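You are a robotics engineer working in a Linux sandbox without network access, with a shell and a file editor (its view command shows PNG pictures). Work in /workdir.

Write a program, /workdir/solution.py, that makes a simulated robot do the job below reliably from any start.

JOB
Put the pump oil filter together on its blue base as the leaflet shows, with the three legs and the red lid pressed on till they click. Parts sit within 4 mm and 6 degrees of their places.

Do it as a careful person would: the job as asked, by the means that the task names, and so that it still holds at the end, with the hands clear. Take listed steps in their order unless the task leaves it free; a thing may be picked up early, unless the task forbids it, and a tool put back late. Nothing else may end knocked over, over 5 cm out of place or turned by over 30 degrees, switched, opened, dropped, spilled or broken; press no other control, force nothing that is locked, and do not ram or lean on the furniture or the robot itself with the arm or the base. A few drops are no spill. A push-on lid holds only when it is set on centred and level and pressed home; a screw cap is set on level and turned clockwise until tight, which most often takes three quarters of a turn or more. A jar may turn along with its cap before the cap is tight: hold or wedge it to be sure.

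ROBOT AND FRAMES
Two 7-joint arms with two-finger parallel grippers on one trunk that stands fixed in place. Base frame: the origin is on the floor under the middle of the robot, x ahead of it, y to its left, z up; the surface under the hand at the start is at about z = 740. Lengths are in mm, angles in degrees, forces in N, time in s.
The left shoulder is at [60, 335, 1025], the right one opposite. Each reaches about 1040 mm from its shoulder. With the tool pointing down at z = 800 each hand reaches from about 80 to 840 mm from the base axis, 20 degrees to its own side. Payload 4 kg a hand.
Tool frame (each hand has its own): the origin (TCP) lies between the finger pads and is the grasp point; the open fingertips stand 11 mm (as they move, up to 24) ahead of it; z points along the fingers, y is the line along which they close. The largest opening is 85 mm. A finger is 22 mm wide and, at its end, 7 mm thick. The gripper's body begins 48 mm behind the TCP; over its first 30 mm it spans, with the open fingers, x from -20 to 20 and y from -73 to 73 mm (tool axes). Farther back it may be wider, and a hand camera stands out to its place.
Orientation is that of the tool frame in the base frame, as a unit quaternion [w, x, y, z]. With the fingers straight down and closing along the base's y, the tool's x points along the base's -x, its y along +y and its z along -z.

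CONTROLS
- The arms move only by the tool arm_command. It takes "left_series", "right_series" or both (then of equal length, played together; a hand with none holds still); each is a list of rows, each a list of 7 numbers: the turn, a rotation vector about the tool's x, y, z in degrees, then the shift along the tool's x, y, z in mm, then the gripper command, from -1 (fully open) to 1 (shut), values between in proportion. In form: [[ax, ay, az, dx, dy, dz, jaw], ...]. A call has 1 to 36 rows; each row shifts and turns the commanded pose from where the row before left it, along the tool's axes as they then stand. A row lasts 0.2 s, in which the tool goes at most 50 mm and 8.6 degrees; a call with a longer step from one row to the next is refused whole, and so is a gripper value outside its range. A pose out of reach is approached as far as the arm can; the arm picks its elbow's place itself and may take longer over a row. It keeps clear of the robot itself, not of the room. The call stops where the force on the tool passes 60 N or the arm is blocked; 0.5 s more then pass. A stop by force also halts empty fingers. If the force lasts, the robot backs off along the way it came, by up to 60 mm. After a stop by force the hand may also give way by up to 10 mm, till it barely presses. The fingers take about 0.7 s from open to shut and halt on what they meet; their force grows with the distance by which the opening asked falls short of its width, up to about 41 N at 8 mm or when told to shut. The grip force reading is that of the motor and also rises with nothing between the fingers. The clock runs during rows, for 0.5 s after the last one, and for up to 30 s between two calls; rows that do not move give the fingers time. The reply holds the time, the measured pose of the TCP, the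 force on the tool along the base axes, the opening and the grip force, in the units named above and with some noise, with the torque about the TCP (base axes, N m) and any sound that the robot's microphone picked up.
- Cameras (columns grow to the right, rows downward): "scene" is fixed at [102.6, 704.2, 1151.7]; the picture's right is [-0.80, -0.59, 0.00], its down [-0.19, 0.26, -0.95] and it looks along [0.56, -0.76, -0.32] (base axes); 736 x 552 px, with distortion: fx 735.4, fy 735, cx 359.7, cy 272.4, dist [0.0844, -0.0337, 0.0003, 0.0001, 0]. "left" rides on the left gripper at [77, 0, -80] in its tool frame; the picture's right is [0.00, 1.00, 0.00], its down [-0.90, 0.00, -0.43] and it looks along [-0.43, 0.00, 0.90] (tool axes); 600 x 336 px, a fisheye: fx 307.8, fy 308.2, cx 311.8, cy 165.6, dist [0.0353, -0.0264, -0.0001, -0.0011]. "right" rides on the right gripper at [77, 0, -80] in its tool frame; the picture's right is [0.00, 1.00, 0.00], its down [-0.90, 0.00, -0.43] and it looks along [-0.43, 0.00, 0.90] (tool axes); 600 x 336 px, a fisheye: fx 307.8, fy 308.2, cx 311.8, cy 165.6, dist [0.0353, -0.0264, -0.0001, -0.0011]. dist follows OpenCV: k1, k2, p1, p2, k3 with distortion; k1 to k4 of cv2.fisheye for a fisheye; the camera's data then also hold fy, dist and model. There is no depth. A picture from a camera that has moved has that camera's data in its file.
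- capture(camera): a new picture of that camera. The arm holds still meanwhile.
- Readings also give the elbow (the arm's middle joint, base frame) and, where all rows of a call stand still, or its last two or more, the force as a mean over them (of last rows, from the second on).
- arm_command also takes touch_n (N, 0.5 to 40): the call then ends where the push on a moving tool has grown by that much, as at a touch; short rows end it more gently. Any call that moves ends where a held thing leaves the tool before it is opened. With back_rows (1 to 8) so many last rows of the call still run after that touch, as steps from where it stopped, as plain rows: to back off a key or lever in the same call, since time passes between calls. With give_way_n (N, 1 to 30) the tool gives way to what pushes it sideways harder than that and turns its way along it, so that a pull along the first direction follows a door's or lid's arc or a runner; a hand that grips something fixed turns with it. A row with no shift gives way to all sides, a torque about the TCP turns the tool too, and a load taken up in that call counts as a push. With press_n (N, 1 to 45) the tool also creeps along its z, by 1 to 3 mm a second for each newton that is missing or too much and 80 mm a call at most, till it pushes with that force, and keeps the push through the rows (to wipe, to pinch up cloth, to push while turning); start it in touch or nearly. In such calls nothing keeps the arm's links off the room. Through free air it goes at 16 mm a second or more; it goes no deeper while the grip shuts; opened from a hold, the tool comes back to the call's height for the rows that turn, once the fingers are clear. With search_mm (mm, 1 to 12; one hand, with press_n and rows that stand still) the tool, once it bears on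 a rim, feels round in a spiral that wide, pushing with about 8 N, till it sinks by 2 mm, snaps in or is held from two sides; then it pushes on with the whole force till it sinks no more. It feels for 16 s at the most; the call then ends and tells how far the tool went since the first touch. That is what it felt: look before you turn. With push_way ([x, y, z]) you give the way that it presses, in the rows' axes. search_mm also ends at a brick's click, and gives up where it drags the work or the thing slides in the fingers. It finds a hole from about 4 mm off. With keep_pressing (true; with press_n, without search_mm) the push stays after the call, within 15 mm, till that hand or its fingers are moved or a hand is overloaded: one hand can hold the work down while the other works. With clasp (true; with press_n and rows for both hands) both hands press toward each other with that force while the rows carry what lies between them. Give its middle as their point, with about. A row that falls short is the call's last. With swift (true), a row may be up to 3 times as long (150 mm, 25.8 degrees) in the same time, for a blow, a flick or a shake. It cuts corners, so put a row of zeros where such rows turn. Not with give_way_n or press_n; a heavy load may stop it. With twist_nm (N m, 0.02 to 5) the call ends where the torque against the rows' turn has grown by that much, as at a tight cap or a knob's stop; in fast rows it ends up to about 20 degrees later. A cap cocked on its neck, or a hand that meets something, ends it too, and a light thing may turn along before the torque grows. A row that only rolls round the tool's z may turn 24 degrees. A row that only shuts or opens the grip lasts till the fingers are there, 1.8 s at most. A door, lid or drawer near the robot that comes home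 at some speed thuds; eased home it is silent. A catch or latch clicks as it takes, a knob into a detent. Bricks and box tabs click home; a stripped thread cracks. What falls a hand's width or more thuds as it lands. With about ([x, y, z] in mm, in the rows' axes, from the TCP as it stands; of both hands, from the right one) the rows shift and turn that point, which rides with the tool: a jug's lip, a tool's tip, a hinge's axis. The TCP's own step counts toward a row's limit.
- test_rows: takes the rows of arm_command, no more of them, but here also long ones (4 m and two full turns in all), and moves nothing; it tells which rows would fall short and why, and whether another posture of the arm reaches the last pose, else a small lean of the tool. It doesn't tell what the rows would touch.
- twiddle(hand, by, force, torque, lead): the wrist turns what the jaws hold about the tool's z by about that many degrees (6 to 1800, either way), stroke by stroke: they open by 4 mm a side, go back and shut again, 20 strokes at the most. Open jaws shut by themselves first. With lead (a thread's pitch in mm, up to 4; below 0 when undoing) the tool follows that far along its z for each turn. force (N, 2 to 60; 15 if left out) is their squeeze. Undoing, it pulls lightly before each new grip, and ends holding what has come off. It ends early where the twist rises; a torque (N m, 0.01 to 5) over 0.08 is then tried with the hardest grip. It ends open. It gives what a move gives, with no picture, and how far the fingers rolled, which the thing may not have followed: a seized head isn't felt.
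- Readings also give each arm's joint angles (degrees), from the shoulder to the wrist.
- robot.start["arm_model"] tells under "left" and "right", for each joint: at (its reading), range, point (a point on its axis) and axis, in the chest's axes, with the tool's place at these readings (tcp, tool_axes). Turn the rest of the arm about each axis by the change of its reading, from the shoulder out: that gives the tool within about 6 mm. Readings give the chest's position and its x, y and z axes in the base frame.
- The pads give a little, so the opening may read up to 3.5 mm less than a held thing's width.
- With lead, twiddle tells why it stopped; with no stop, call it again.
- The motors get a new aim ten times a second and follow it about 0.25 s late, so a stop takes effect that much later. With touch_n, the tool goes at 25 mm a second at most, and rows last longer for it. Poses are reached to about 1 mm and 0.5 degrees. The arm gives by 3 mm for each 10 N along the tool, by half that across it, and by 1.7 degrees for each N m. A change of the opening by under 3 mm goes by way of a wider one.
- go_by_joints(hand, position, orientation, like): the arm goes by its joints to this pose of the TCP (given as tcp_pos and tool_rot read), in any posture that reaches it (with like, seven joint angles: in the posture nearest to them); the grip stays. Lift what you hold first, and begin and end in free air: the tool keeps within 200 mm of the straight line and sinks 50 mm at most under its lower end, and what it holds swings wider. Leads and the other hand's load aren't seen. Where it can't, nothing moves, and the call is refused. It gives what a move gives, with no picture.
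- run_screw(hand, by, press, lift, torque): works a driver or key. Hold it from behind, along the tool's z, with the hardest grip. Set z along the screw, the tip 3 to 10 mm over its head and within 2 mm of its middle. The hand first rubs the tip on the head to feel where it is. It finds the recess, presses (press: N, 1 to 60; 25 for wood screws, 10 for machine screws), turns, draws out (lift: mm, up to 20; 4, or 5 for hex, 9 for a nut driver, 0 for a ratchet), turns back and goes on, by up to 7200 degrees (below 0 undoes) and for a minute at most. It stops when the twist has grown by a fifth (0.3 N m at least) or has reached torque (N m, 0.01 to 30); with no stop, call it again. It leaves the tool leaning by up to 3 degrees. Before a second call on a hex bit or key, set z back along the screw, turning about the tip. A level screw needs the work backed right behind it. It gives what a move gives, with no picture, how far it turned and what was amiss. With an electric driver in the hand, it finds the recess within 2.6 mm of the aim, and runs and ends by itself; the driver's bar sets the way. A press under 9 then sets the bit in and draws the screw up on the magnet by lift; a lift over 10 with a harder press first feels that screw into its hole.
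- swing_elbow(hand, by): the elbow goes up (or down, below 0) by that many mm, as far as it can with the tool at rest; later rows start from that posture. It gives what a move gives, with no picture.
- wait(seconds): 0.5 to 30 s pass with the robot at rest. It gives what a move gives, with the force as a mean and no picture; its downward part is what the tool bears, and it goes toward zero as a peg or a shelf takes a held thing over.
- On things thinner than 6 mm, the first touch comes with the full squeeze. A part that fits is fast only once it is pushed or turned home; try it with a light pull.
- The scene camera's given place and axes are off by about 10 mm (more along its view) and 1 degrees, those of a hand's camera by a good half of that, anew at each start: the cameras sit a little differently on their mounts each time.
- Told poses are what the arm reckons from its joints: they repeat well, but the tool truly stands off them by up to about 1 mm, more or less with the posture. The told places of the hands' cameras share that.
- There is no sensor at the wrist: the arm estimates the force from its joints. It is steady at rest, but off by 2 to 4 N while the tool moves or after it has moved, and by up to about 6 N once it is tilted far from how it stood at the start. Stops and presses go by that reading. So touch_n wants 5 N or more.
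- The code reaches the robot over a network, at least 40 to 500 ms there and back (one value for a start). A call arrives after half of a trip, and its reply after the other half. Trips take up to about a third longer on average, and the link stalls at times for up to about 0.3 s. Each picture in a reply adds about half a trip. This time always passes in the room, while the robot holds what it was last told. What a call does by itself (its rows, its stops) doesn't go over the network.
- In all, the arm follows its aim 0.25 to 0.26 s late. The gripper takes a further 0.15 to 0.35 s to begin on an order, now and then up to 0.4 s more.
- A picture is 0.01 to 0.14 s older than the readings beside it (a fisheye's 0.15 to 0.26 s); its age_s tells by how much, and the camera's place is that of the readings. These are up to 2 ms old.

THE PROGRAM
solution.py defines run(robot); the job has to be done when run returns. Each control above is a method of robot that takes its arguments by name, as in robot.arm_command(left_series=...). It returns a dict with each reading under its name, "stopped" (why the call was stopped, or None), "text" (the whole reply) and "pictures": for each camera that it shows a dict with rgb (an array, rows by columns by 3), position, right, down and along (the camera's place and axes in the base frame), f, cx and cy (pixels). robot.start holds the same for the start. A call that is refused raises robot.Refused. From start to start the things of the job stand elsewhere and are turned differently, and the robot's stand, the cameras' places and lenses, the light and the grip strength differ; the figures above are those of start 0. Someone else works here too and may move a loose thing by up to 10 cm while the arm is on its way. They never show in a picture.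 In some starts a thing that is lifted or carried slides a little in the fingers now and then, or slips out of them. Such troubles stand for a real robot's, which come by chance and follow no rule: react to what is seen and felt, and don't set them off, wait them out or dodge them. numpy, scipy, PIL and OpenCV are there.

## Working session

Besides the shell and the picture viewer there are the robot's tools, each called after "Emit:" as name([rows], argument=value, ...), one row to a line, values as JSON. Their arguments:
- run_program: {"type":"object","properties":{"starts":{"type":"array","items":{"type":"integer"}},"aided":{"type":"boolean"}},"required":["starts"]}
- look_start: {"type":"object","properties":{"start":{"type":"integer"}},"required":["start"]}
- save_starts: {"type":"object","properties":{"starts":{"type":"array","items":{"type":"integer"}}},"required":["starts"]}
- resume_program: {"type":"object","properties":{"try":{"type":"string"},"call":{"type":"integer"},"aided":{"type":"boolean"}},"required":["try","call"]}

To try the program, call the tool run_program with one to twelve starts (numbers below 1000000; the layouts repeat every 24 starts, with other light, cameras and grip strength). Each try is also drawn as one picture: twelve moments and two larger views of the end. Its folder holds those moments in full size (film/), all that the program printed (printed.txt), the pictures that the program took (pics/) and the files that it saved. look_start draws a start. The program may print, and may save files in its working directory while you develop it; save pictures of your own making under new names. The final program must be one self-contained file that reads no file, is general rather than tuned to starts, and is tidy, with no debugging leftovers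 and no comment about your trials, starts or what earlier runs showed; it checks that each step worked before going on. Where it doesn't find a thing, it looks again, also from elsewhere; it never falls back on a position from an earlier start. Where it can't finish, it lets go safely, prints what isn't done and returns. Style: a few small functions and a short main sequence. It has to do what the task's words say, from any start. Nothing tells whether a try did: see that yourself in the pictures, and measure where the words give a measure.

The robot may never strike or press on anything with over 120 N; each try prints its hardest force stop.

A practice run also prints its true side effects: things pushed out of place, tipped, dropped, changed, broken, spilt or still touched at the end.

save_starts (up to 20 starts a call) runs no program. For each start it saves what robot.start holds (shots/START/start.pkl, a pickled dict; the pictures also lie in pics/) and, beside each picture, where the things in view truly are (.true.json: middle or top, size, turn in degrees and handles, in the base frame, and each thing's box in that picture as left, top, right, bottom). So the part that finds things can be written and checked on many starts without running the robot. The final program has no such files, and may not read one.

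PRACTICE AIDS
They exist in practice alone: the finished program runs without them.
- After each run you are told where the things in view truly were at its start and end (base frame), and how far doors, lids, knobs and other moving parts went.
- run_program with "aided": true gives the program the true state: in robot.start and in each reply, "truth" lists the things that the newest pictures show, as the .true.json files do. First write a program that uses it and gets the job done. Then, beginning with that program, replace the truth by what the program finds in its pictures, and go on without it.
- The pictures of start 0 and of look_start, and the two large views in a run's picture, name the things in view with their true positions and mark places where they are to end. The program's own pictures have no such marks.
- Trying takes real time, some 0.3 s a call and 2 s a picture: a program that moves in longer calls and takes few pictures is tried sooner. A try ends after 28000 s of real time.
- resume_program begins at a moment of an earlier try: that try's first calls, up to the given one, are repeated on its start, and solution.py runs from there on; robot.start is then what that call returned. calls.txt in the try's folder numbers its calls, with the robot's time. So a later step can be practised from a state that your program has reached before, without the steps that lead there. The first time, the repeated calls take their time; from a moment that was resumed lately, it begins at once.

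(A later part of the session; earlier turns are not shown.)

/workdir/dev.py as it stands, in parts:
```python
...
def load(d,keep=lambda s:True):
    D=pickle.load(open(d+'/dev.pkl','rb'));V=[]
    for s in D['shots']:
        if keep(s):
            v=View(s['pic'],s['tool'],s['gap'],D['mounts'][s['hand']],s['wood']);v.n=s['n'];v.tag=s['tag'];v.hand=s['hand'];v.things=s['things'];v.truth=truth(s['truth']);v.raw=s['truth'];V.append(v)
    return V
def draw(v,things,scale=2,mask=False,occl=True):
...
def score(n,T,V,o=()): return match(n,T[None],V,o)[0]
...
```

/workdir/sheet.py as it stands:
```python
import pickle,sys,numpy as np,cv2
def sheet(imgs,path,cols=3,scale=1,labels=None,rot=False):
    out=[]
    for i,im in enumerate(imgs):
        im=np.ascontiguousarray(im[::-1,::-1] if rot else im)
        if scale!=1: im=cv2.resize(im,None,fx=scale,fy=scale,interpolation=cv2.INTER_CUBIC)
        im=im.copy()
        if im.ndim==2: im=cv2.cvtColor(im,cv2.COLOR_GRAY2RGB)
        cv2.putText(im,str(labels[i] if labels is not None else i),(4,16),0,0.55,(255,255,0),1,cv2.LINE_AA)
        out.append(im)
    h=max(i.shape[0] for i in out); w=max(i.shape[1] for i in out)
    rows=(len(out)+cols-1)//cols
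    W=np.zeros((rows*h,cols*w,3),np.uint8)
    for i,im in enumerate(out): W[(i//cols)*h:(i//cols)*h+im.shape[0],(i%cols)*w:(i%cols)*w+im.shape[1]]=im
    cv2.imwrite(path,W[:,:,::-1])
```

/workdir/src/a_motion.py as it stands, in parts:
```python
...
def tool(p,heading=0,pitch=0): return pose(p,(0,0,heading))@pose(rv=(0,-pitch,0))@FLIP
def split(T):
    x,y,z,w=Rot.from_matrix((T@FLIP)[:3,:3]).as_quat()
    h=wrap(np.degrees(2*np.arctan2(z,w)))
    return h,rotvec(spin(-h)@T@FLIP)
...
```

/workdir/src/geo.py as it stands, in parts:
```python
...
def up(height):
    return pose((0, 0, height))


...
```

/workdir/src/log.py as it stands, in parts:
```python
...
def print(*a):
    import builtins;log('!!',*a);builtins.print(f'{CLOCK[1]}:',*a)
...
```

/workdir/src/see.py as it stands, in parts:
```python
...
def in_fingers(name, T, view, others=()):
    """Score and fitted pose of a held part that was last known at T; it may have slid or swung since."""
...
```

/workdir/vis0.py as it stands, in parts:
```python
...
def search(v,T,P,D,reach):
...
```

```bash
cd /workdir && cat > t9.py <<'E'
from dev import *
ims=[]
for d,n in (('014_start12',108),('014_start17',88)):
    V=load('runs/'+d,lambda s:n-3<=s['n']<=n);v=V[-1]
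    T0=[T for m,T in v.things if m=='leg'][2];held=inv(V[0].tool)@T0;T=v.tool@held
    f,X=in_fingers('leg',T,v)
    print(d,score('leg',T,[v]),f,np.array([score('leg',up(-z)@T,[v]) for z in range(-6,36,3)]))
    for P in ([],[('leg',T)],[('leg',X)]): ims.append(draw(v,P,2,mask=len(P)>0)[130:,380:860])
sheet(ims,'tmp/a.png',3,1)
E
OMP_NUM_THREADS=1 python t9.py; grep -h "in_fingers" runs/01[34]*/log.txt | python -c "
import sys,re,numpy as np
for l in sys.stdin:
    m=re.search(r'in_fingers (\S+) (\w+)@.* t(\S+) ERR\[(.*?)\] t(\d+) moved \[(.*?)\]',l)
    if m:
        e=np.array(m[4].split(),float);mv=np.array(m[6].split(),float)
        if abs(e[2])>2.5 or abs(mv).max()>2.5 or abs(float(m[3])-int(m[5]))>2: print(m[2],m[1],'t',m[3],m[5],'ERR',e,'moved',mv)
" | grep -v "t 90\|t 89\|t 8[0-9]" | head -40
```

```text
014_start12 0.4749072202337625 0.6815543890099217 [0.47 0.53 0.47 0.57 0.56 0.49 0.49 0.49 0.53 0.51 0.55 0.53 0.54 0.51]
014_start17 0.7035460035674057 0.7093433162140205 [0.57 0.62 0.7  0.65 0.55 0.53 0.5  0.57 0.58 0.57 0.57 0.57 0.55 0.53]
cup 0.78 t 1.6 1 ERR [-0.4  0.1  1.3] moved [  2.2   0.1 -13.1]
funnel 0.63 t 3.8 4 ERR [-0.7 -0.5  5.9] moved [ 3.2 -1.5  3.3]
funnel 0.70 t 0.9 2 ERR [ 0.9 -1.7  5.2] moved [ 0.6 -0.3 -0.3]
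funnel 0.69 t 0.6 3 ERR [ 0.8 -1.6  5.1] moved [-0.1  0.1 -0.2]
funnel 0.71 t 0.1 2 ERR [ 0.8 -2.1  4.5] moved [-0.1  0.  -0.2]
funnel 0.70 t 0.8 3 ERR [ 1.2 -1.9  5.1] moved [-0.1  0.  -0.1]
funnel 0.56 t 4.6 3 ERR [ 1.9 -2.4  7.2] moved [ 3.7 -1.7  2.8]
funnel 0.64 t 0.4 3 ERR [-4.1  0.3  7.5] moved [0.2 0.  0. ]
funnel 0.63 t 0.7 3 ERR [-3.7  0.6  6.9] moved [ 0.1 -0.  -0.1]
funnel 0.63 t 0.1 3 ERR [-4.3  0.7  7.2] moved [ 0.  -0.  -0.1]
funnel 0.63 t 0.4 3 ERR [-3.8  0.8  7. ] moved [ 0.  -0.  -0.1]
funnel 0.65 t 1.1 2 ERR [-3.4  0.1  6.7] moved [ 0. -0. -0.]
funnel 0.62 t 0.6 3 ERR [-3.9  0.1  6.8] moved [-0. -0. -0.]
funnel 0.66 t 0.3 3 ERR [-4.3  0.9  6.8] moved [ 0. -0.  0.]
funnel 0.62 t 0.3 3 ERR [-4.2  0.8  7. ] moved [ 0.1 -0.   0. ]
funnel 0.62 t 0.8 2 ERR [-3.1  1.1  6.2] moved [ 0.1 -0.   0. ]
funnel 0.64 t 0.8 2 ERR [-3.7  0.5  7.2] moved [-0.1 -0.  -0.1]
funnel 0.61 t 0.2 3 ERR [-3.4  0.6  7.1] moved [ 0. -0.  0.]
funnel 0.62 t 0.5 3 ERR [-4.1  1.2  7.1] moved [0. 0. 0.]
funnel 0.64 t 0.5 3 ERR [-3.4 -1.3  7.2] moved [ 0.  0. -0.]
funnel 0.66 t 0.4 3 ERR [-3.4 -1.1  6.8] moved [0.1 0.1 0.1]
funnel 0.66 t 0.5 4 ERR [-3.8 -1.2  7.8] moved [ 0.   0.1 -0. ]
funnel 0.67 t 1.6 4 ERR [-3.6 -0.4  7.7] moved [0.1 0.1 0. ]
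funnel 0.70 t 0.4 1 ERR [ 1.6 -0.3  4.3] moved [-0.1  0.1 -2.2]
funnel 0.72 t 0.2 1 ERR [ 1.2 -1.1  3.7] moved [-0.  -0.  -0.1]
funnel 0.73 t 0.6 1 ERR [ 0.6 -0.4  3.8] moved [-0.1  0.  -0. ]
funnel 0.74 t 0.4 1 ERR [ 1.2 -0.8  3.6] moved [ 0.  -0.  -0.1]
funnel 0.72 t 0.6 1 ERR [0.9 0.2 3.5] moved [-0.2  0.1  0.1]
funnel 0.74 t 0.5 2 ERR [ 0.5 -0.8  3.4] moved [-0. -0.  0.]
funnel 0.72 t 0.3 1 ERR [ 0.8 -0.1  3. ] moved [ 0. -0. -0.]
funnel 0.70 t 0.4 10 ERR [-3.8 -5.3  4.4] moved [-0.2 -0.  -0.3]
funnel 0.71 t 0.2 10 ERR [-3.7 -4.8  2.9] moved [-0.1  0.  -0.2]
funnel 0.74 t 0.3 10 ERR [-3.7 -4.5  2.6] moved [-0.   0.1 -0.2]
funnel 0.72 t 0.4 10 ERR [-3.6 -5.3  2.7] moved [ 0.   0.  -0.1]
funnel 0.71 t 0.6 10 ERR [-3.6 -4.7  1.5] moved [-0.1 -0.1  0.3]
funnel 0.76 t 0.7 9 ERR [-3.9 -4.6  1.5] moved [ 0.  -0.   0.3]
funnel 0.75 t 0.4 9 ERR [-4.3 -4.6  1.5] moved [ 0.1 -0.   0.1]
funnel 0.72 t 0.2 10 ERR [-4.3 -4.8  2.5] moved [ 0.1 -0.   0.1]
funnel 0.70 t 0.5 11 ERR [-4.6 -4.1  1.9] moved [0.  0.  0.2]
funnel 0.74 t 62.6 52 ERR [ 5.8  3.5 27.2] moved [0.1 0.1 0. ]
```

View /workdir/tmp/a.png

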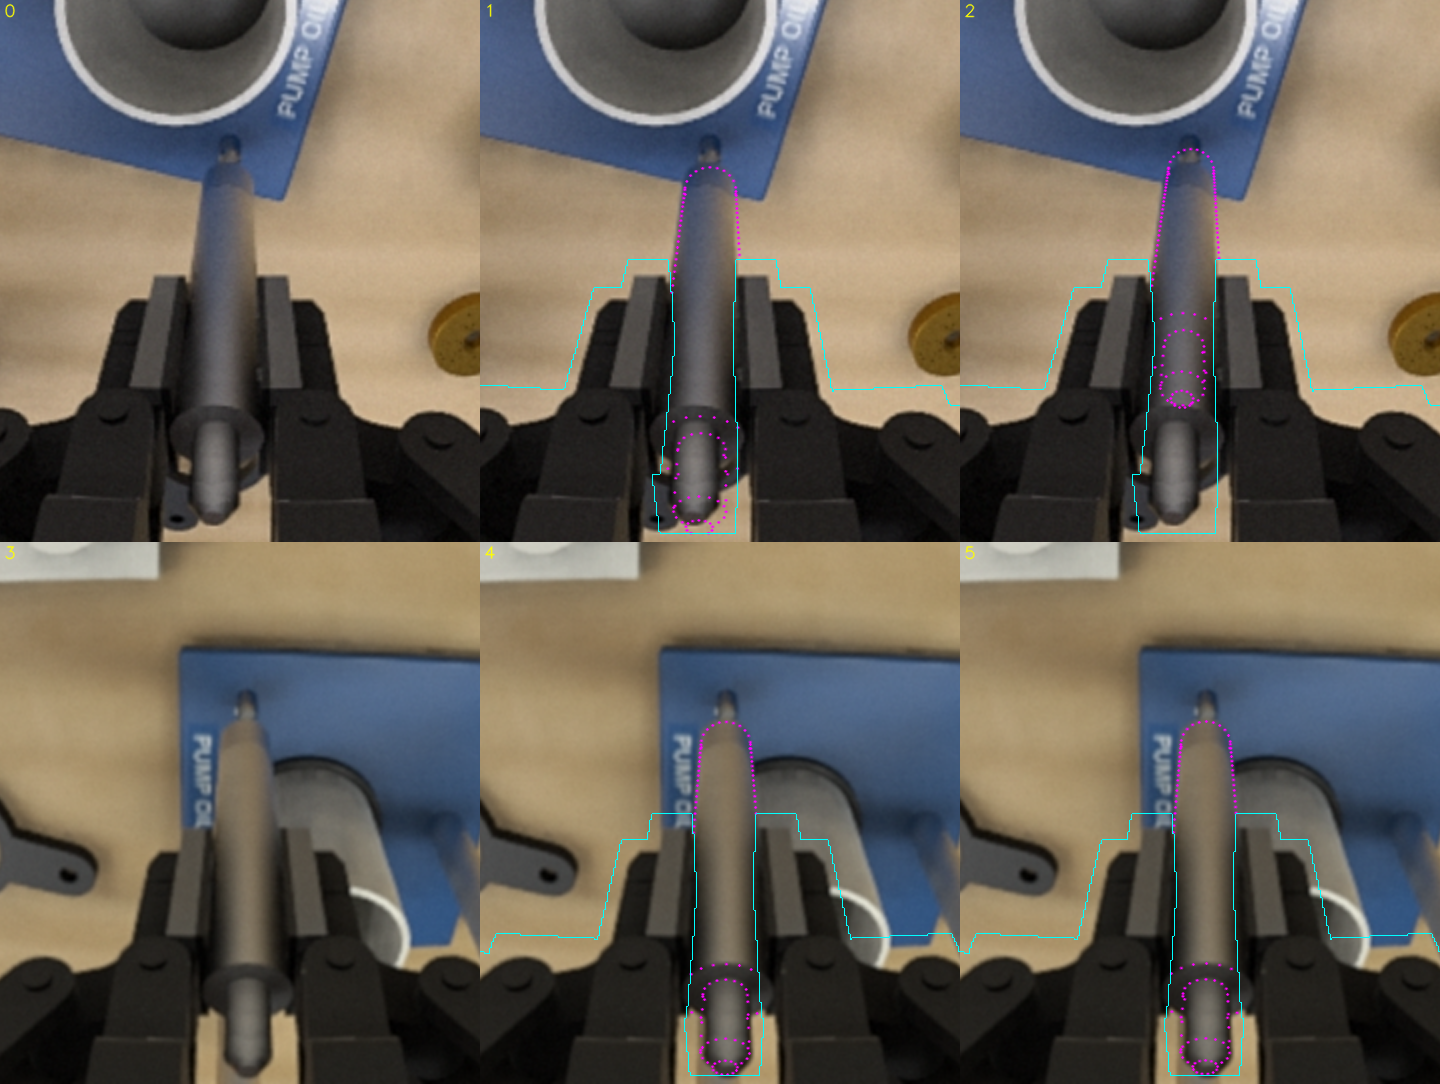

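```bash
cd /workdir && ./L 014_start12 148 215 | grep -v "rack@\|in_fing" | cut -c1-110; awk '$1>=148&&$1<=172' runs/014_start12/log.txt | grep "settle\|put\." | cut -c1-130; echo; ./L 014_start17 124 215 | grep "PLAN\|CLOSER\|!!\|detect" | cut -c1-110; ./L 014_start5 33 66 | grep -v rack@ | cut -c1-110;  ./L 014_start13 158 200 | grep cartr | cut -c1-110
```

```text
150 lower True off [-0.1 -0.4 -4.2]
152 == PLAN bracket left grasp [ 47.1 -22. 25.3] lean 0 head -18 to [464.1 49.6 740. ] t0
162 lower True off [0.4 0.5 1. ]
164 == PLAN bracket right grasp [ 0. 52. 25.3] lean 0 head 90 to [465.5 48.7 740. ] t0
176 lower True off [1. 0.5 0.7]
178 == PLAN bracket right grasp [ 0. 55.3 26.6] lean 8 head 30 to [465.5 48.7 740. ] t0
188 lower True off [0.9 1.6 0.7]
190 == PLAN bracket left grasp [ 0. 52. 25.3] lean 1 head 30 to [465.4 47.1 740. ] t0
202 lower True off [ 1.1 -0.8 0.8]
204 == PLAN bracket right grasp [ 0. 52. 25.3] lean 0 head 150 to [ 518.5 -250.7 740. ] t0
149  361.2   l put.lower 4  [555.2 269.1 781.6] F [0.1 0.5 0.7] gap 15.6 q [-17  48 -33  98  30  39  31]  
150  363.4   l put.lower 7 {'touch_n': 8} [554.8 268.8 769.2] F [1.  0.7 2.2] gap 15.6 q [-16  49 -32  98  30  38  30]  
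161  382.0   l put.lower 4  [417.9  71.  781.3] F [-0.1  0.3  1. ] gap 28.1 q [ 21  42 -21 106  24  37 -32]  
162  384.5   l put.lower 10 {'touch_n': 8} [417.5  71.6 765.6] F [0.6 0.7 1.4] gap 28.1 q [ 23  43 -20 107  25  34 -33] STOP touch

135 CLOSER leg@[393.2 231.4 750.2] t89.7 ERR[-3.3 -1. 4.2] t90
135 == PLAN leg left grasp [-17.8 0. 96.2] lean 42 head 60 to [420. 278. 740.] t0
155 == PLAN leg left grasp [-3.3 0. 89.3] lean 8 head 2 seat
175 !! the leg has to be looked for
189 detect 0.68 leg@[676.8 81.8 748. ] t90.0 ERR[ 0.7 1.1 -1. ] t91
195 CLOSER leg@[790.6 73.5 748. ] t90.0 ERR[-7.3 0.7 -1. ] t91
195 == PLAN leg left grasp [23.6 0. 95. ] lean 18 head -6 to [447.2 325.2 748. ] t90
207 == PLAN cup right grasp [ 0. 0. 78.1] lean 0 head 20 to [ 522.1 -183.6 740. ] t0
42 in_fingers 0.21 beaker@[702.2 18.4 753.3] t0.3 ERR[ -4.6 -26.7 -1.9] t3 moved [ -0.1 -0.1 -25.4]
44 lower True off [ 1.9 -1.9 1.4]
49 INSPECT None False False None off False
49 !! the beaker has to be looked for
63 detect 0.92 beaker@[706.9 45.2 756.9] t0.2 ERR[-0.2 0.2 0.9] t0
63 == PLAN beaker right grasp [-5.5 0. 74.2] lean 16 head 2 seat
158 !! the cartridge slipped out
172 recheck 0.28 cartridge@[500.2 -10.9 740. ] t0.0 ERR[ 1.2 -8.9 0. ] t0 moved [ 1.4 18.1 0. ]
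172 detect 0.82 cartridge@[499.3 -2.8 740. ] t0.0 ERR[ 0.3 -0.8 0. ] t0
172 == PLAN cartridge left grasp [-3.1 0. 61.3] lean 8 head -43 seat
176 recheck 0.05 cartridge@[513.5 11.9 740. ] t0.0 ERR[ 83.5 -17.1 0. ] t0 moved [14.3 14.7 -0. ]
178 !! the cartridge is not where it was
192 recheck 0.05 cartridge@[517.7 17.9 740. ] t0.0 ERR[ 87.7 -11.1 0. ] t0 moved [ 4.1 6. -0. ]
192 detect 0.77 cartridge@[430.1 28.7 740. ] t0.0 ERR[ 0.1 -0.3 0. ] t0
192 == PLAN cartridge left grasp [ 0. 0. 60.] lean 0 head -79 seat
199 recheck 0.64 cartridge@[429. 30.2 740. ] t0.0 ERR[-1. 1.2 0. ] t0 moved [-0.6 1. 0. ]
```

```bash
cd /workdir && cat build.sh && wc -l src/*.py && cat src/geo.py src/shapes.py
```

```text
#!/bin/bash
cd /workdir/src; cat geo.py shapes.py see.py move.py task.py $( [ "$1" = dev ] && echo log.py ) > ../solution.py; cd ..; python -c "import solution" && wc -l solution.py
   81 src/a_motion.py
  107 src/a_task.py
   63 src/geo.py
   65 src/log.py
  191 src/move.py
  287 src/see.py
  151 src/shapes.py
  381 src/task.py
 1326 total
from collections import namedtuple
from functools import cache
from itertools import product

import cv2
import numpy as np
from numpy.linalg import inv, norm
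from scipy import ndimage
from scipy.optimize import least_squares
from scipy.spatial import cKDTree
from scipy.spatial.transform import Rotation

TABLE = 740.0


# ---------------------------------------------------------------- poses

def pose(p=(0, 0, 0), turn=(0, 0, 0)):
    """4 x 4 pose from a place and a rotation vector in degrees."""
    T = np.eye(4)
    T[:3, :3] = cv2.Rodrigues(np.radians(np.array(turn, float)))[0]
    T[:3, 3] = p
    return T


def turn_of(T):
    return Rotation.from_matrix(T[:3, :3]).as_rotvec(degrees=True)


def at(T, points):
    return np.asarray(points) @ T[:3, :3].T + T[:3, 3]


def up(height):
    return pose((0, 0, height))


def spin(angle):
    return pose(turn=(0, 0, angle))


def tip_over(angle):
    return pose(turn=(0, angle, 0))


def wrap(angle):
    return (angle + 180) % 360 - 180


def angle_between(a, b):
    return np.degrees(np.arctan2(norm(np.cross(a, b)), a @ b))


def circle(radius, start=0, end=360, count=48):
    a = np.radians(np.linspace(start, end, count, endpoint=end - start < 360))
    return radius * np.c_[np.cos(a), np.sin(a)]


def lifted(xy, z):
    return np.c_[xy, np.broadcast_to(z, len(xy))]


FLIP = pose(turn=(180, 0, 0))


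# ---------------------------------------------------------------- the kit

def raster(*outlines):
    """Test for lying well inside the outlines (even-odd rule)."""
    image = np.zeros((1024, 1024), np.uint8)
    cv2.fillPoly(image, [np.round(o * 4 + 512).astype(np.int32) for o in outlines], 1)
    image = cv2.erode(image, np.ones((5, 5))) > 0
    return lambda a, b: image[tuple(np.clip(c * 4 + 512.5, 0, 1023).astype(int) for c in (b, a))]


def strokes(starts, ends, spacing=3.0):
    """Evenly spread points on straight lines, and the lines' directions there."""
    length = norm(ends - starts, axis=1)
    total = np.cumsum(length)
    s = np.arange(spacing / 2, total[-1], spacing)
    i = np.searchsorted(total, s)
    way = (ends - starts)[i] / length[i, None]
    return ends[i] - (total[i] - s)[:, None] * way, way


class Lathe:
    """Turned piece: a profile of (radius, height) corners, from the foot outward and up."""

    def __init__(self, *profile, centre=(0, 0), clear=False, shiny=False):
        self.profile, self.centre, self.clear, self.shiny = np.array(profile, float), np.array([*centre, 0.0]), clear, shiny
        self.filled = raster(np.r_[self.profile, self.profile[::-1] * (-1, 1)] if profile[0][0] == 0 else self.profile)
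        rings = [(circle(r, count=int(10 + 1.6 * r)), r, z) for r, z in profile if r]
        self.points = np.vstack([lifted(c, z) for c, r, z in rings]) + self.centre
        self.ways = np.vstack([lifted(c[:, ::-1] * (-1, 1) / r, 0) for c, r, z in rings])

    def holds(self, P):
        return self.filled(np.hypot(P[..., 0] - self.centre[0], P[..., 1] - self.centre[1]), P[..., 2])

    def edges(self, eye, sky):
        """The rings and the flanks; of a shiny piece on its side, only the band that mirrors the ceiling shows."""
        e, lines, band = eye - self.centre, [], self.shiny and abs(sky[2]) < 0.5
        facing = np.arctan2(*(e / norm(e[:2]) + band * sky)[1::-1])
        for (r0, z0), (r1, z1) in zip(self.profile, self.profile[1:]):
            c = 0.87 if band else (r0 + (r1 - r0) / max(z1 - z0, 1e-3) * (e[2] - z0)) / (norm(e[:2]) + 1e-6)
            if z1 > z0 + 3 and abs(c) < 1:
                for a in facing + np.arccos(c) * np.array([-1, 1]):
                    lines.append([(r * np.cos(a), r * np.sin(a), z) for r, z in ((r0, z0), (r1, z1))])
        if not lines:
            return self.points, self.ways
        points, ways = strokes(*(np.array(lines) + self.centre).transpose(1, 0, 2))
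        rings = self.ways @ (-np.sin(facing), np.cos(facing), 0) > (0.87 if band else -2)
        return np.r_[self.points[rings], points], np.r_[self.ways[rings], ways]


class Plate:
    """Flat piece: an outline, and any holes, drawn up from the foot."""
    clear = False

    def __init__(self, height, *outlines):
        self.height, self.filled = height, raster(*outlines)
        corners = [lifted(o, z) for o in outlines for z in (0, height)]
        self.points, self.ways = strokes(np.vstack(corners), np.vstack([np.roll(c, -1, 0) for c in corners]))

    def holds(self, P):
        return self.filled(P[..., 0], P[..., 1]) & (abs(P[..., 2] - self.height / 2) < self.height / 2 - 0.3)

    def edges(self, eye, sky):
        return self.points, self.ways


def box(x0, x1, y0, y1):
    return np.array([(x0, y0), (x1, y0), (x1, y1), (x0, y1)], float)


def disc(height):
    return Lathe((5, 0), (22, 0), (22, height), (6.8, height), (5, height - 2))


def bracket_outline():
    pieces = []
    for a, b in zip(PIN_ANGLES, (*PIN_ANGLES[1:], PIN_ANGLES[0] + 360)):
        pieces += [at(spin(a), lifted(circle(13, -88, 88, 15) + (62, 0), 0))[:, :2], circle(36, a + 23.5, b - 23.5, 16)]
    return np.vstack(pieces)


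PIN_ANGLES = (-25, 90, 205)
PINS = [at(spin(a), (62, 0, 0))[:2] for a in PIN_ANGLES]
RACK_PINS = [(0, -45), (0, 0), (0, 45)]
SOCKET = (0, -105)
SHAPES = dict(
    base=[Plate(10.2, box(-74.8, 74.8, -52.6, 82.1)), Lathe((32.9, 10), (32.9, 14.5), (28.3, 14.5), (28.3, 10)),
          *[Lathe((0, 10), (3, 10), (3, 27), (0, 27), centre=p) for p in PINS]],
    rack=[Plate(12.2, box(-28, 28, -134.8, 65.2)), Lathe((15, 12), (15, 32), (6.5, 32), (6.5, 12), centre=SOCKET),
          *[Lathe((0, 12), (3, 12), (3, 28), (0, 28), centre=p) for p in RACK_PINS]],
    bracket=[Plate(9, bracket_outline(), circle(28), *[circle(4.8, count=12) + p for p in PINS])],
    beaker=[Lathe((0, 0), (27.7, 0), (27.7, 78.3), (25, 78.3), (25, 3.5), (0, 3.5))],
    leg=[Lathe((0, 0), (8, 1), (8, 105.8), (4, 105.8), (4, 119), (2, 122), (0, 122), shiny=True)],
    cup=[Lathe((26.5, 23), (30.2, 23), (30.2, 26.5), (26.5, 26.5)), Lathe((0, 4), (4, 4), (4, 76), (0, 80)),
         Lathe((0, 0), (26.8, 3), (27, 86), (24, 86), (0, 4), clear=True)],
    strainer=[disc(10)], cartridge=[disc(52.2)], spreader=[disc(10)],
    lid=[Lathe((0, 9), (27, 9), (27, 0), (29.9, 0), (29.9, 13), (12, 13), (12, 28), (8.6, 28), (6.5, 26), (0, 9))],
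    funnel=[Lathe((3.5, 0), (4.7, 0), (5.5, 19.3), (10, 19.3), (10, 23), (28.1, 45.4), (28.1, 56), (26.4, 56),
                  (26.4, 45.4), (3.5, 21))])


# Colour against the table's wood (brightness, red - green, yellow - blue), then its spread.
TINTS = dict(base=(-.43, -.32, -.62, .3, .13, .2), rack=(.12, -.12, -.26, .25, .05, .08),
             bracket=(-.71, -.11, -.27, .25, .06, .1), beaker=(-.2, -.07, -.15, .3, .04, .07),
             leg=(-.14, -.09, -.21, .3, .05, .09), cup=(-.3, .06, .3, .25, .06, .14),
             strainer=(-.4, .11, .57, .4, .08, .18), cartridge=(-.03, -.05, -.08, .25, .03, .06),
             spreader=(-.45, -.5, -.14, .3, .2, .14), lid=(-.45, .65, .17, .35, .22, .16),
             funnel=(-.81, .45, .66, .35, .13, .2))
# The mirror-like legs and the clear cup show only so much of their outlines.
FAINT = dict(leg=0.77, cup=0.83)
# The tilts at which a part can come to rest.
TILTS = dict(beaker=(0, 90, 180), leg=(0, 90), cup=(0, 93, 180), cartridge=(0, 90), funnel=(0, 63, 180))
ROUND = set(SHAPES) - {'base', 'rack', 'bracket'}


def filling(piece, spacing):
    low, high = piece.points.min(0), piece.points.max(0)
    points = np.mgrid[tuple(slice(a + 0.5, b, spacing) for a, b in zip(low, high))].reshape(3, -1).T
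    return points[piece.holds(points)]


BODIES = {name: np.vstack([(0, 0, 0), *[np.r_[p.points, filling(p, 2)] for p in pieces]])
          for name, pieces in SHAPES.items()}
CORES = {name: np.random.default_rng(0).choice(filling(pieces[0], 1.3), 5000) for name, pieces in SHAPES.items()}


def middle(name, T):
    return at(T, CORES[name].mean(0))


def swatch(name, T):
    """Points of a part that show its colour; a standing leg's flanks only mirror the table."""
    return lifted(circle(6), 105.8) if name == 'leg' and abs(T[2, 2]) > 0.5 else CORES[name][:60]


def has_room(name, T, others):
    """Whether a part could be there without reaching into the table or into another one."""
    P = at(T, CORES[name][:500])
    inside = [piece.holds(at(inv(O), P)) for other, O in others for piece in SHAPES[other]]
    return at(T, BODIES[name])[:, 2].min() > TABLE - 2.5 and np.sum(inside) < 10


def tilt_of(T):
    return angle_between(T[:3, 2], np.array([0, 0, 1]))


def resting(name, tilt):
    """The pose of a part that rests on the table at that tilt, with its middle over the origin."""
    T = tip_over(tilt)
    return pose((*-middle(name, T)[:2], TABLE - at(T, BODIES[name])[:, 2].min())) @ T
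```

```bash
cd /workdir && cat src/see.py
```

```text
# ---------------------------------------------------------------- seeing

def fingertip(gap):
    """How far the fingertips stand ahead of the TCP."""
    return np.interp(gap, (0, 28, 44, 60, 85), (24.3, 23.8, 22, 19, 11))


class View:
    """One picture of a hand's camera, in a log colour space whose origin is the table's wood."""

    def __init__(self, picture, tool, gap, mount, wood=None):
        self.picture, self.tool, self.gap, self.mount = picture, tool, gap, mount
        light = np.log(cv2.GaussianBlur(picture['rgb'].astype(np.float32), (0, 0), 0.7) + 20)
        colour = light @ np.float32([[1 / 3, 1, 0.5], [1 / 3, -1, 0.5], [1 / 3, 0, -1]])
        height, width = colour.shape[:2]
        self.wood = np.median(colour[:height * 2 // 3, width // 4:-width // 4], (0, 1)) if wood is None else wood
        self.colour = colour - self.wood
        gx, gy = (cv2.Sobel(colour, -1, *d, scale=1 / 8) for d in ((1, 0), (0, 1)))
        self.tensor = np.dstack([(a * b).sum(2) for a, b in ((gx, gx), (gx, gy), (gy, gy))])
        self.blurred = 0, self.tensor
        self.open = self.unhidden()

    @property
    def camera(self):
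        return self.tool @ self.mount

    def project(self, P):
        """Pixels of points that are given in the camera's frame."""
        p = self.picture
        r = np.hypot(P[..., 0], P[..., 1]) + 1e-9
        t = np.minimum(np.arctan2(r, P[..., 2]), 1.4)
        bent = t * np.polyval([*p['dist'][::-1], 1], t * t) / r
        return P[..., :2] * bent[..., None] * (p['f'], p['fy']) + (p['cx'], p['cy'])

    def pixels(self, P):
        return self.project(at(inv(self.camera), P))

    def unhidden(self):
        """Mask of the pixels that the hand's own fingers leave free."""
        mask = np.zeros(self.colour.shape[:2], np.uint8)
        mask[3:-3, 3:-3] = 1
        links = [[(x, out, back) for x in (-wide, wide) for out in outs for back in backs] for wide, outs, backs in (
            (11, (0, 7.5), (0, 38)), (8, (6, 14), (6, 44)), (14, (4, 30), (44, 56)), (19, (-1, 38), (54, 70)))]
        for side in (-1, 1):
            for link in links:
                P = np.array(link) * (1, side, -1) + (0, side * self.gap / 2, fingertip(self.gap))
                pixels = self.project(at(inv(self.mount), (P[:, None] + P) / 2))
                cv2.fillConvexPoly(mask, cv2.convexHull(np.round(pixels.reshape(-1, 2)).astype(np.int32)), 0)
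        return cv2.erode(mask, np.ones((3, 3))).astype(np.float32)

    def sample(self, image, pixels, how=cv2.INTER_LINEAR):
        flat = pixels.reshape(-1, pixels.shape[-2], 2).astype(np.float32)
        return cv2.remap(image, flat, None, how).reshape(*pixels.shape[:-1], *image.shape[2:])

    def shows(self, P):
        return self.sample(self.open, self.pixels(P))

    def likeness(self, name, P):
        """From 0 to 1: how well the colours at these points suit the part; with no name, anything but wood."""
        colour = self.sample(self.colour, self.pixels(P))
        foreign = 1 - np.exp(-((colour[..., 1:] / (0.05, 0.11)) ** 2).sum(-1) ** 2)
        if name is None:
            return foreign
        return foreign * np.exp(-(((colour - TINTS[name][:3]) / TINTS[name][3:]) ** 2).sum(-1) / 6)

    def outline(self, name, T, others=(), every=1):
        """Points and directions, in the part's frame, of those edges that this view would show."""
        eye = at(inv(T), self.camera[:3, 3])
        points, ways = (np.vstack(a)[::every] for a in zip(*[piece.edges(eye, T[2, :3]) for piece in SHAPES[name]]))
        sight = (eye - points) / norm(eye - points, axis=1)[:, None]
        rays = points[:, None] + np.r_[0.6, 1:30:1.5, 30:200:3][:, None] * sight[:, None]
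        shown = np.ones(len(points), bool)
        for other, O in [(name, T), *others]:
            local = at(inv(O) @ T, rays[shown])
            shown[shown] = ~np.any([piece.holds(local) for piece in SHAPES[other] if not piece.clear], axis=(0, 2))
        shown[0] = True
        return points[shown], ways[shown]

    def trace(self, T, points, ways):
        """Pixels of edge points and the edges' normals there, for one pose or a stack of them."""
        C = inv(self.camera) @ T
        R = np.swapaxes(C[..., :3, :3], -1, -2)
        P = points @ R + C[..., None, :3, 3]
        pixels = self.project(P)
        along = self.project(P + 0.1 * ways @ R) - pixels
        return pixels, along[..., ::-1] * (-1, 1) / (norm(along, axis=-1, keepdims=True) + 1e-9)

    def contrast(self, pixels, normals, blur):
        """From 0 to 1: how clearly the picture has an edge of that direction at those pixels."""
        if blur != self.blurred[0]:
            self.blurred = blur, cv2.GaussianBlur(self.tensor, (0, 0), blur) if blur else self.tensor
        a, b, c = np.moveaxis(self.sample(self.blurred[1], pixels), -1, 0)
        x, y = normals[..., 0], normals[..., 1]
        across = a * x * x + 2 * b * x * y + c * y * y
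        return np.maximum(2 * across - a - c, 0) / (a + c + 0.02 ** 2)

    def nearest_edges(self, pixels, normals, reach):
        """Signed distances to the picture's edges along the normals, and weights for them."""
        s = np.arange(-2 * reach - 1, 2 * reach + 1.01, 0.5)
        profile = self.sample(self.colour, pixels[:, None] + s[:, None] * normals[:, None], cv2.INTER_CUBIC)
        slope = norm(profile[:, 2:] - profile[:, :-2], axis=2)
        before, here, after = slope[:, :-2], slope[:, 1:-1], slope[:, 2:]
        clear = here ** 2 / (here ** 2 + 0.04 ** 2) * (here >= before) * (here > after)
        best = np.arange(len(pixels)), (clear * here ** 0.3 * np.exp(-0.5 * (s[2:-2] / reach) ** 2)).argmax(1)
        shift = s[2:-2] + 0.25 * np.clip((before - after) / (before - 2 * here + after - 1e-9), -2, 2)
        return shift[best], clear[best] * self.sample(self.open, pixels[None])[0]


LEVEL = (20, 20, 0.01, 0.01, 0.01, 20)
FREE = (20, 20, 20, 10, 10, 10)


def refine(name, T, views, slack, others=(), frame=None):
    """Fit a part's pose to the edges in the views; slack is the doubt about it along and about the frame's axes."""
    frame = pose(middle(name, T)) if frame is None else frame
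    local, slack, x = inv(frame) @ T, np.array(slack, float), np.zeros(6)
    for turn, reach in enumerate((3, 2, 2, 1.5, 1, 1)):
        poses = np.array([frame @ pose(y[:3], y[3:]) @ local for y in x + np.eye(7, 6, -1) * 0.01])
        if turn % 3 == 0:
            outlines = [v.outline(name, poses[0], others) for v in views]
        H, g = np.diag(slack ** -2), -x / slack ** 2
        for view, outline in zip(views, outlines):
            pixels, normals = view.trace(poses, *outline)
            miss, weight = view.nearest_edges(pixels[0], normals[0], reach)
            weight /= (1 + (miss / reach) ** 2) ** 2
            J = ((pixels[1:] - pixels[0]) * normals[0]).sum(2) / 0.01
            H, g = H + J * weight @ J.T, g + J @ (weight * miss)
        x = x + np.linalg.solve(H, g)
    return frame @ pose(x[:3], x[3:]) @ local


def match(name, poses, views, others=(), coarse=0):
    """For poses near each other: how far the views bear out the part's outline and colour, give or take coarse mm."""
    T = poses[len(poses) // 2]
    core = np.einsum('nij,kj->nki', poses[:, :3, :3], swatch(name, T)) + poses[:, None, :3, 3]
    edges, colours = [], []
    for view in views:
        pixels, normals = view.trace(poses, *view.outline(name, T, others, 3 if coarse else 1))
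        blur = round(coarse * view.picture['f'] / norm(view.camera[:3, 3] - middle(name, T)))
        edges.append((view.contrast(pixels, normals, blur), view.sample(view.open, pixels)))
        colours.append((view.likeness(name, core), view.shows(core)))
    edge, colour = ((unseen + sum((a * b).sum(1) for a, b in c)) / (5 + sum(b.sum(1) for a, b in c))
                    for c, unseen in ((edges, 0), (colours, 2)))
    lone_band = name == 'leg' and abs(T[2, 2]) < 0.5
    return edge * np.clip(0.4 + 1.5 * colour, 0, 1) * (edge if lone_band else 1 / FAINT.get(name, 1))


CELL = 2
GRID = np.mgrid[320:960:CELL, -560:560:CELL].transpose(1, 2, 0).astype(float)


def cells(P):
    index = np.round((P[..., :2] - GRID[0, 0]) / CELL).astype(int)
    return tuple(np.clip(index[..., k], 0, GRID.shape[k] - 1) for k in (0, 1))


def guesses(name, rest, views, clutter, count=6):
    """Rough poses like rest, where the part's footprint covers most of its colour and little of it lies around."""
    grid, tilt = GRID[::2, ::2], round(tilt_of(rest))
    P = np.dstack([grid, np.full(grid.shape[:2], at(rest, swatch(name, rest))[:, 2].mean())])
    seen = [v.shows(P) for v in views]
    like = sum(v.likeness(name, P) * s for v, s in zip(views, seen)) / (sum(seen) + 0.3)
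    turns = [spin(a) @ rest for a in range(0, 1 if name in ROUND and tilt % 180 == 0 else 360, 6)]
    fits = []
    for T in turns:
        footprint = np.zeros((81, 81))
        footprint[tuple(np.round(at(T, CORES[name])[:, :2] / (2 * CELL) + 40).astype(int).T)] = 1
        tight, wide = (cv2.GaussianBlur(footprint / footprint.sum(), (0, 0), blur) for blur in (0.7, 4))
        fits.append(cv2.filter2D(like, -1, tight - wide, borderType=cv2.BORDER_CONSTANT))
    peaks = np.where(fits == ndimage.maximum_filter(fits, 7, mode='wrap'), fits, 0) * (clutter[::2, ::2] == 0)
    best = np.unravel_index(np.argsort(-peaks.ravel())[:count], peaks.shape)
    return [pose((*grid[i, j], 0)) @ turns[k] for k, i, j in zip(*best)]


def sweep(name, T, views, others=(), step=3):
    """The best pose on a grid of level shifts."""
    shifts = np.arange(-4, 5) * step
    poses = np.array([pose((x, y, 0)) @ T for x in shifts for y in shifts])
    return poses[match(name, poses, views, others, coarse=0.6 * step).argmax()]


def best_of(name, poses, views, others=(), handicap=0):
    """Score and pose of the best fit; all but the first have to win by the handicap."""
    scores = np.array([match(name, T[None], views, others)[0] for T in poses])
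    best = np.argmax(scores + handicap * (np.arange(len(poses)) == 0))
    return scores[best], poses[best]


def recheck(name, T, views, others=()):
    """Score and fitted pose of a part that is expected at about T."""
    starts = T, sweep(name, T, views, others, 1), sweep(name, sweep(name, T, views, others), views, others, 1)
    return best_of(name, [refine(name, X, views, LEVEL, others) for X in starts], views, others, 0.01)


def grope(name, T, views, others):
    """The best fit near T at any height and slant."""
    scatter = np.random.default_rng(0).normal(size=(601, 6)) * (6, 6, 6, 10, 10, 10)
    scatter[300] = 0
    for spread in (1, 0.7, 0.4):
        centre = pose(middle(name, T))
        tries = np.array([centre @ pose(x[:3], x[3:]) @ inv(centre) @ T for x in spread * scatter])
        tries[:, 2, 3] = np.maximum(tries[:, 2, 3], TABLE - (tries[:, 2, :3] @ BODIES[name][::9].T).min(1))
        best = np.argsort(-match(name, tries, views, others, coarse=2.5 * spread))[:3]
        fits = [refine(name, X, views, FREE, others) for X in tries[best]]
        T = best_of(name, [T, *[X for X in fits if has_room(name, X, others)]], views, others)[1]
    return T


def settle(name, T, views, others=()):
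    """Score and fitted pose of a part near T: as it rests on the table, unless it clearly lies on another one."""
    fit, T = recheck(name, T, views, others)
    footprint = cKDTree(at(T, BODIES[name][::9])[:, :2])
    if not any(footprint.query(at(O, BODIES[other][::9])[:, :2], distance_upper_bound=5)[0].min() < 5 for other, O in others):
        return fit, T
    fits = [T, recheck(name, up(10) @ T, views, others)[1]]
    fit, T = best_of(name, fits, views, others, 0.03)
    return best_of(name, [T, grope(name, T, views, others)], views, others, 0.05) if 0.3 < fit < 0.8 else (fit, T)


def detect(name, views, others=(), clutter=np.zeros(GRID.shape[:2])):
    """Score and pose of the best fit of a part anywhere on the table."""
    found, rests = [(0, None)], [resting(name, tilt) for tilt in TILTS.get(name, (0,))]
    for rest in [up(11) @ rests[0]] * (name == 'leg') + rests:
        rough = []
        for T in guesses(name, rest, views, clutter):
            near = [v for v in views if v.shows(at(T, CORES[name][:60])).mean() > 0.3]
            if near and not claimed(name, T, others):
                T = refine(name, sweep(name, T, near), near, LEVEL)
                rough.append((best_of(name, [T], near)[0], T, near))
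        for _, T, near in sorted(rough, key=lambda r: -r[0])[:2]:
            found.append(settle(name, T, near, [(n, O) for n, O in others if norm(O[:2, 3] - T[:2, 3]) < 160]))
        if max(f[0] for f in found) > 0.75 and name != 'leg':
            break
    return max((f for f in found if f[1] is None or not claimed(name, f[1], others)), key=lambda f: f[0])


def in_fingers(name, T, view, others=()):
    """Score and fitted pose of a held part that was last known at T; it may have slid or swung since."""
    grip, loose = view.tool @ up(fingertip(view.gap) - 10), 1 if name in ROUND else 4
    moves = np.array([(drop, swing) for drop in range(-10, 40) for swing in np.linspace(-5, 5, 11) * loose ** 0.7])
    poses = np.array([up(-drop) @ grip @ tip_over(swing) @ inv(grip) @ T for drop, swing in moves])
    odds = match(name, poses, [view], others, coarse=0.6) - 0.01 * abs(moves[:, 1]) / loose
    fits = [refine(name, X, [view], np.array((0.2, 0.1, along, 0.05, 0.1, 0.1)) * loose, others, grip)
            for X, along in ((T, 0.2), (poses[odds.argmax()], 1))]
    return best_of(name, fits, [view], others, 0.03)


def claimed(name, T, others):
    """Whether a like part is already known to be there."""
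    return any(other == name and norm(middle(name, O) - middle(name, T)) < 12 for other, O in others)


def sight_base(view):
    """Score and pose of the base as one view has it, whose camera may be well off its told place."""
    fit, T = detect('base', [view])
    if fit < 0.3:
        return 0, T
    fits = [pose(k * (middle('base', T) - view.camera[:3, 3])) @ T for k in (-0.06, -0.03, 0, 0.03, 0.06)]
    for _ in range(2):
        fits = [refine('base', sweep('base', X, [view], step=1), [view], FREE) for X in fits]
    return best_of('base', fits, [view])


def fit_mount(views):
    """Adjust the camera's place on the hand till the views agree on the base; tells whether they do."""
    mount, start, body = views[0].mount, views[0].mount.copy(), BODIES['base'][::150]
    sightings = [(view, at(T, body), T) for view in views for fit, T in [sight_base(view)] if fit > 0.7]
    sightings = [(view, view.pixels(P), view.shows(P)[:, None], T) for view, P, T in sightings if view.shows(P).mean() > 0.6]
    if len(sightings) < 4:
        return False

    def misfit(x):
        mount[:] = start @ pose(x[:3], x[3:6])
        P = at(pose((*x[6:8], TABLE), (0, 0, x[8])), body)
        return np.concatenate([((view.pixels(P) - seen) * shown).ravel() for view, seen, shown, _ in sightings])

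    base = sightings[-1][-1]
    guess = np.r_[np.zeros(6), base[:2, 3], turn_of(base)[2]]
    x = least_squares(lambda x: np.r_[misfit(x), x[:6] / (6, 6, 6, 0.6, 0.6, 0.6)], guess, loss='soft_l1').x
    agreed = np.sqrt(np.mean(misfit(x) ** 2)) < 1
    if not agreed:
        mount[:] = start
    for view in views:
        view.open = view.unhidden()
    return agreed
```

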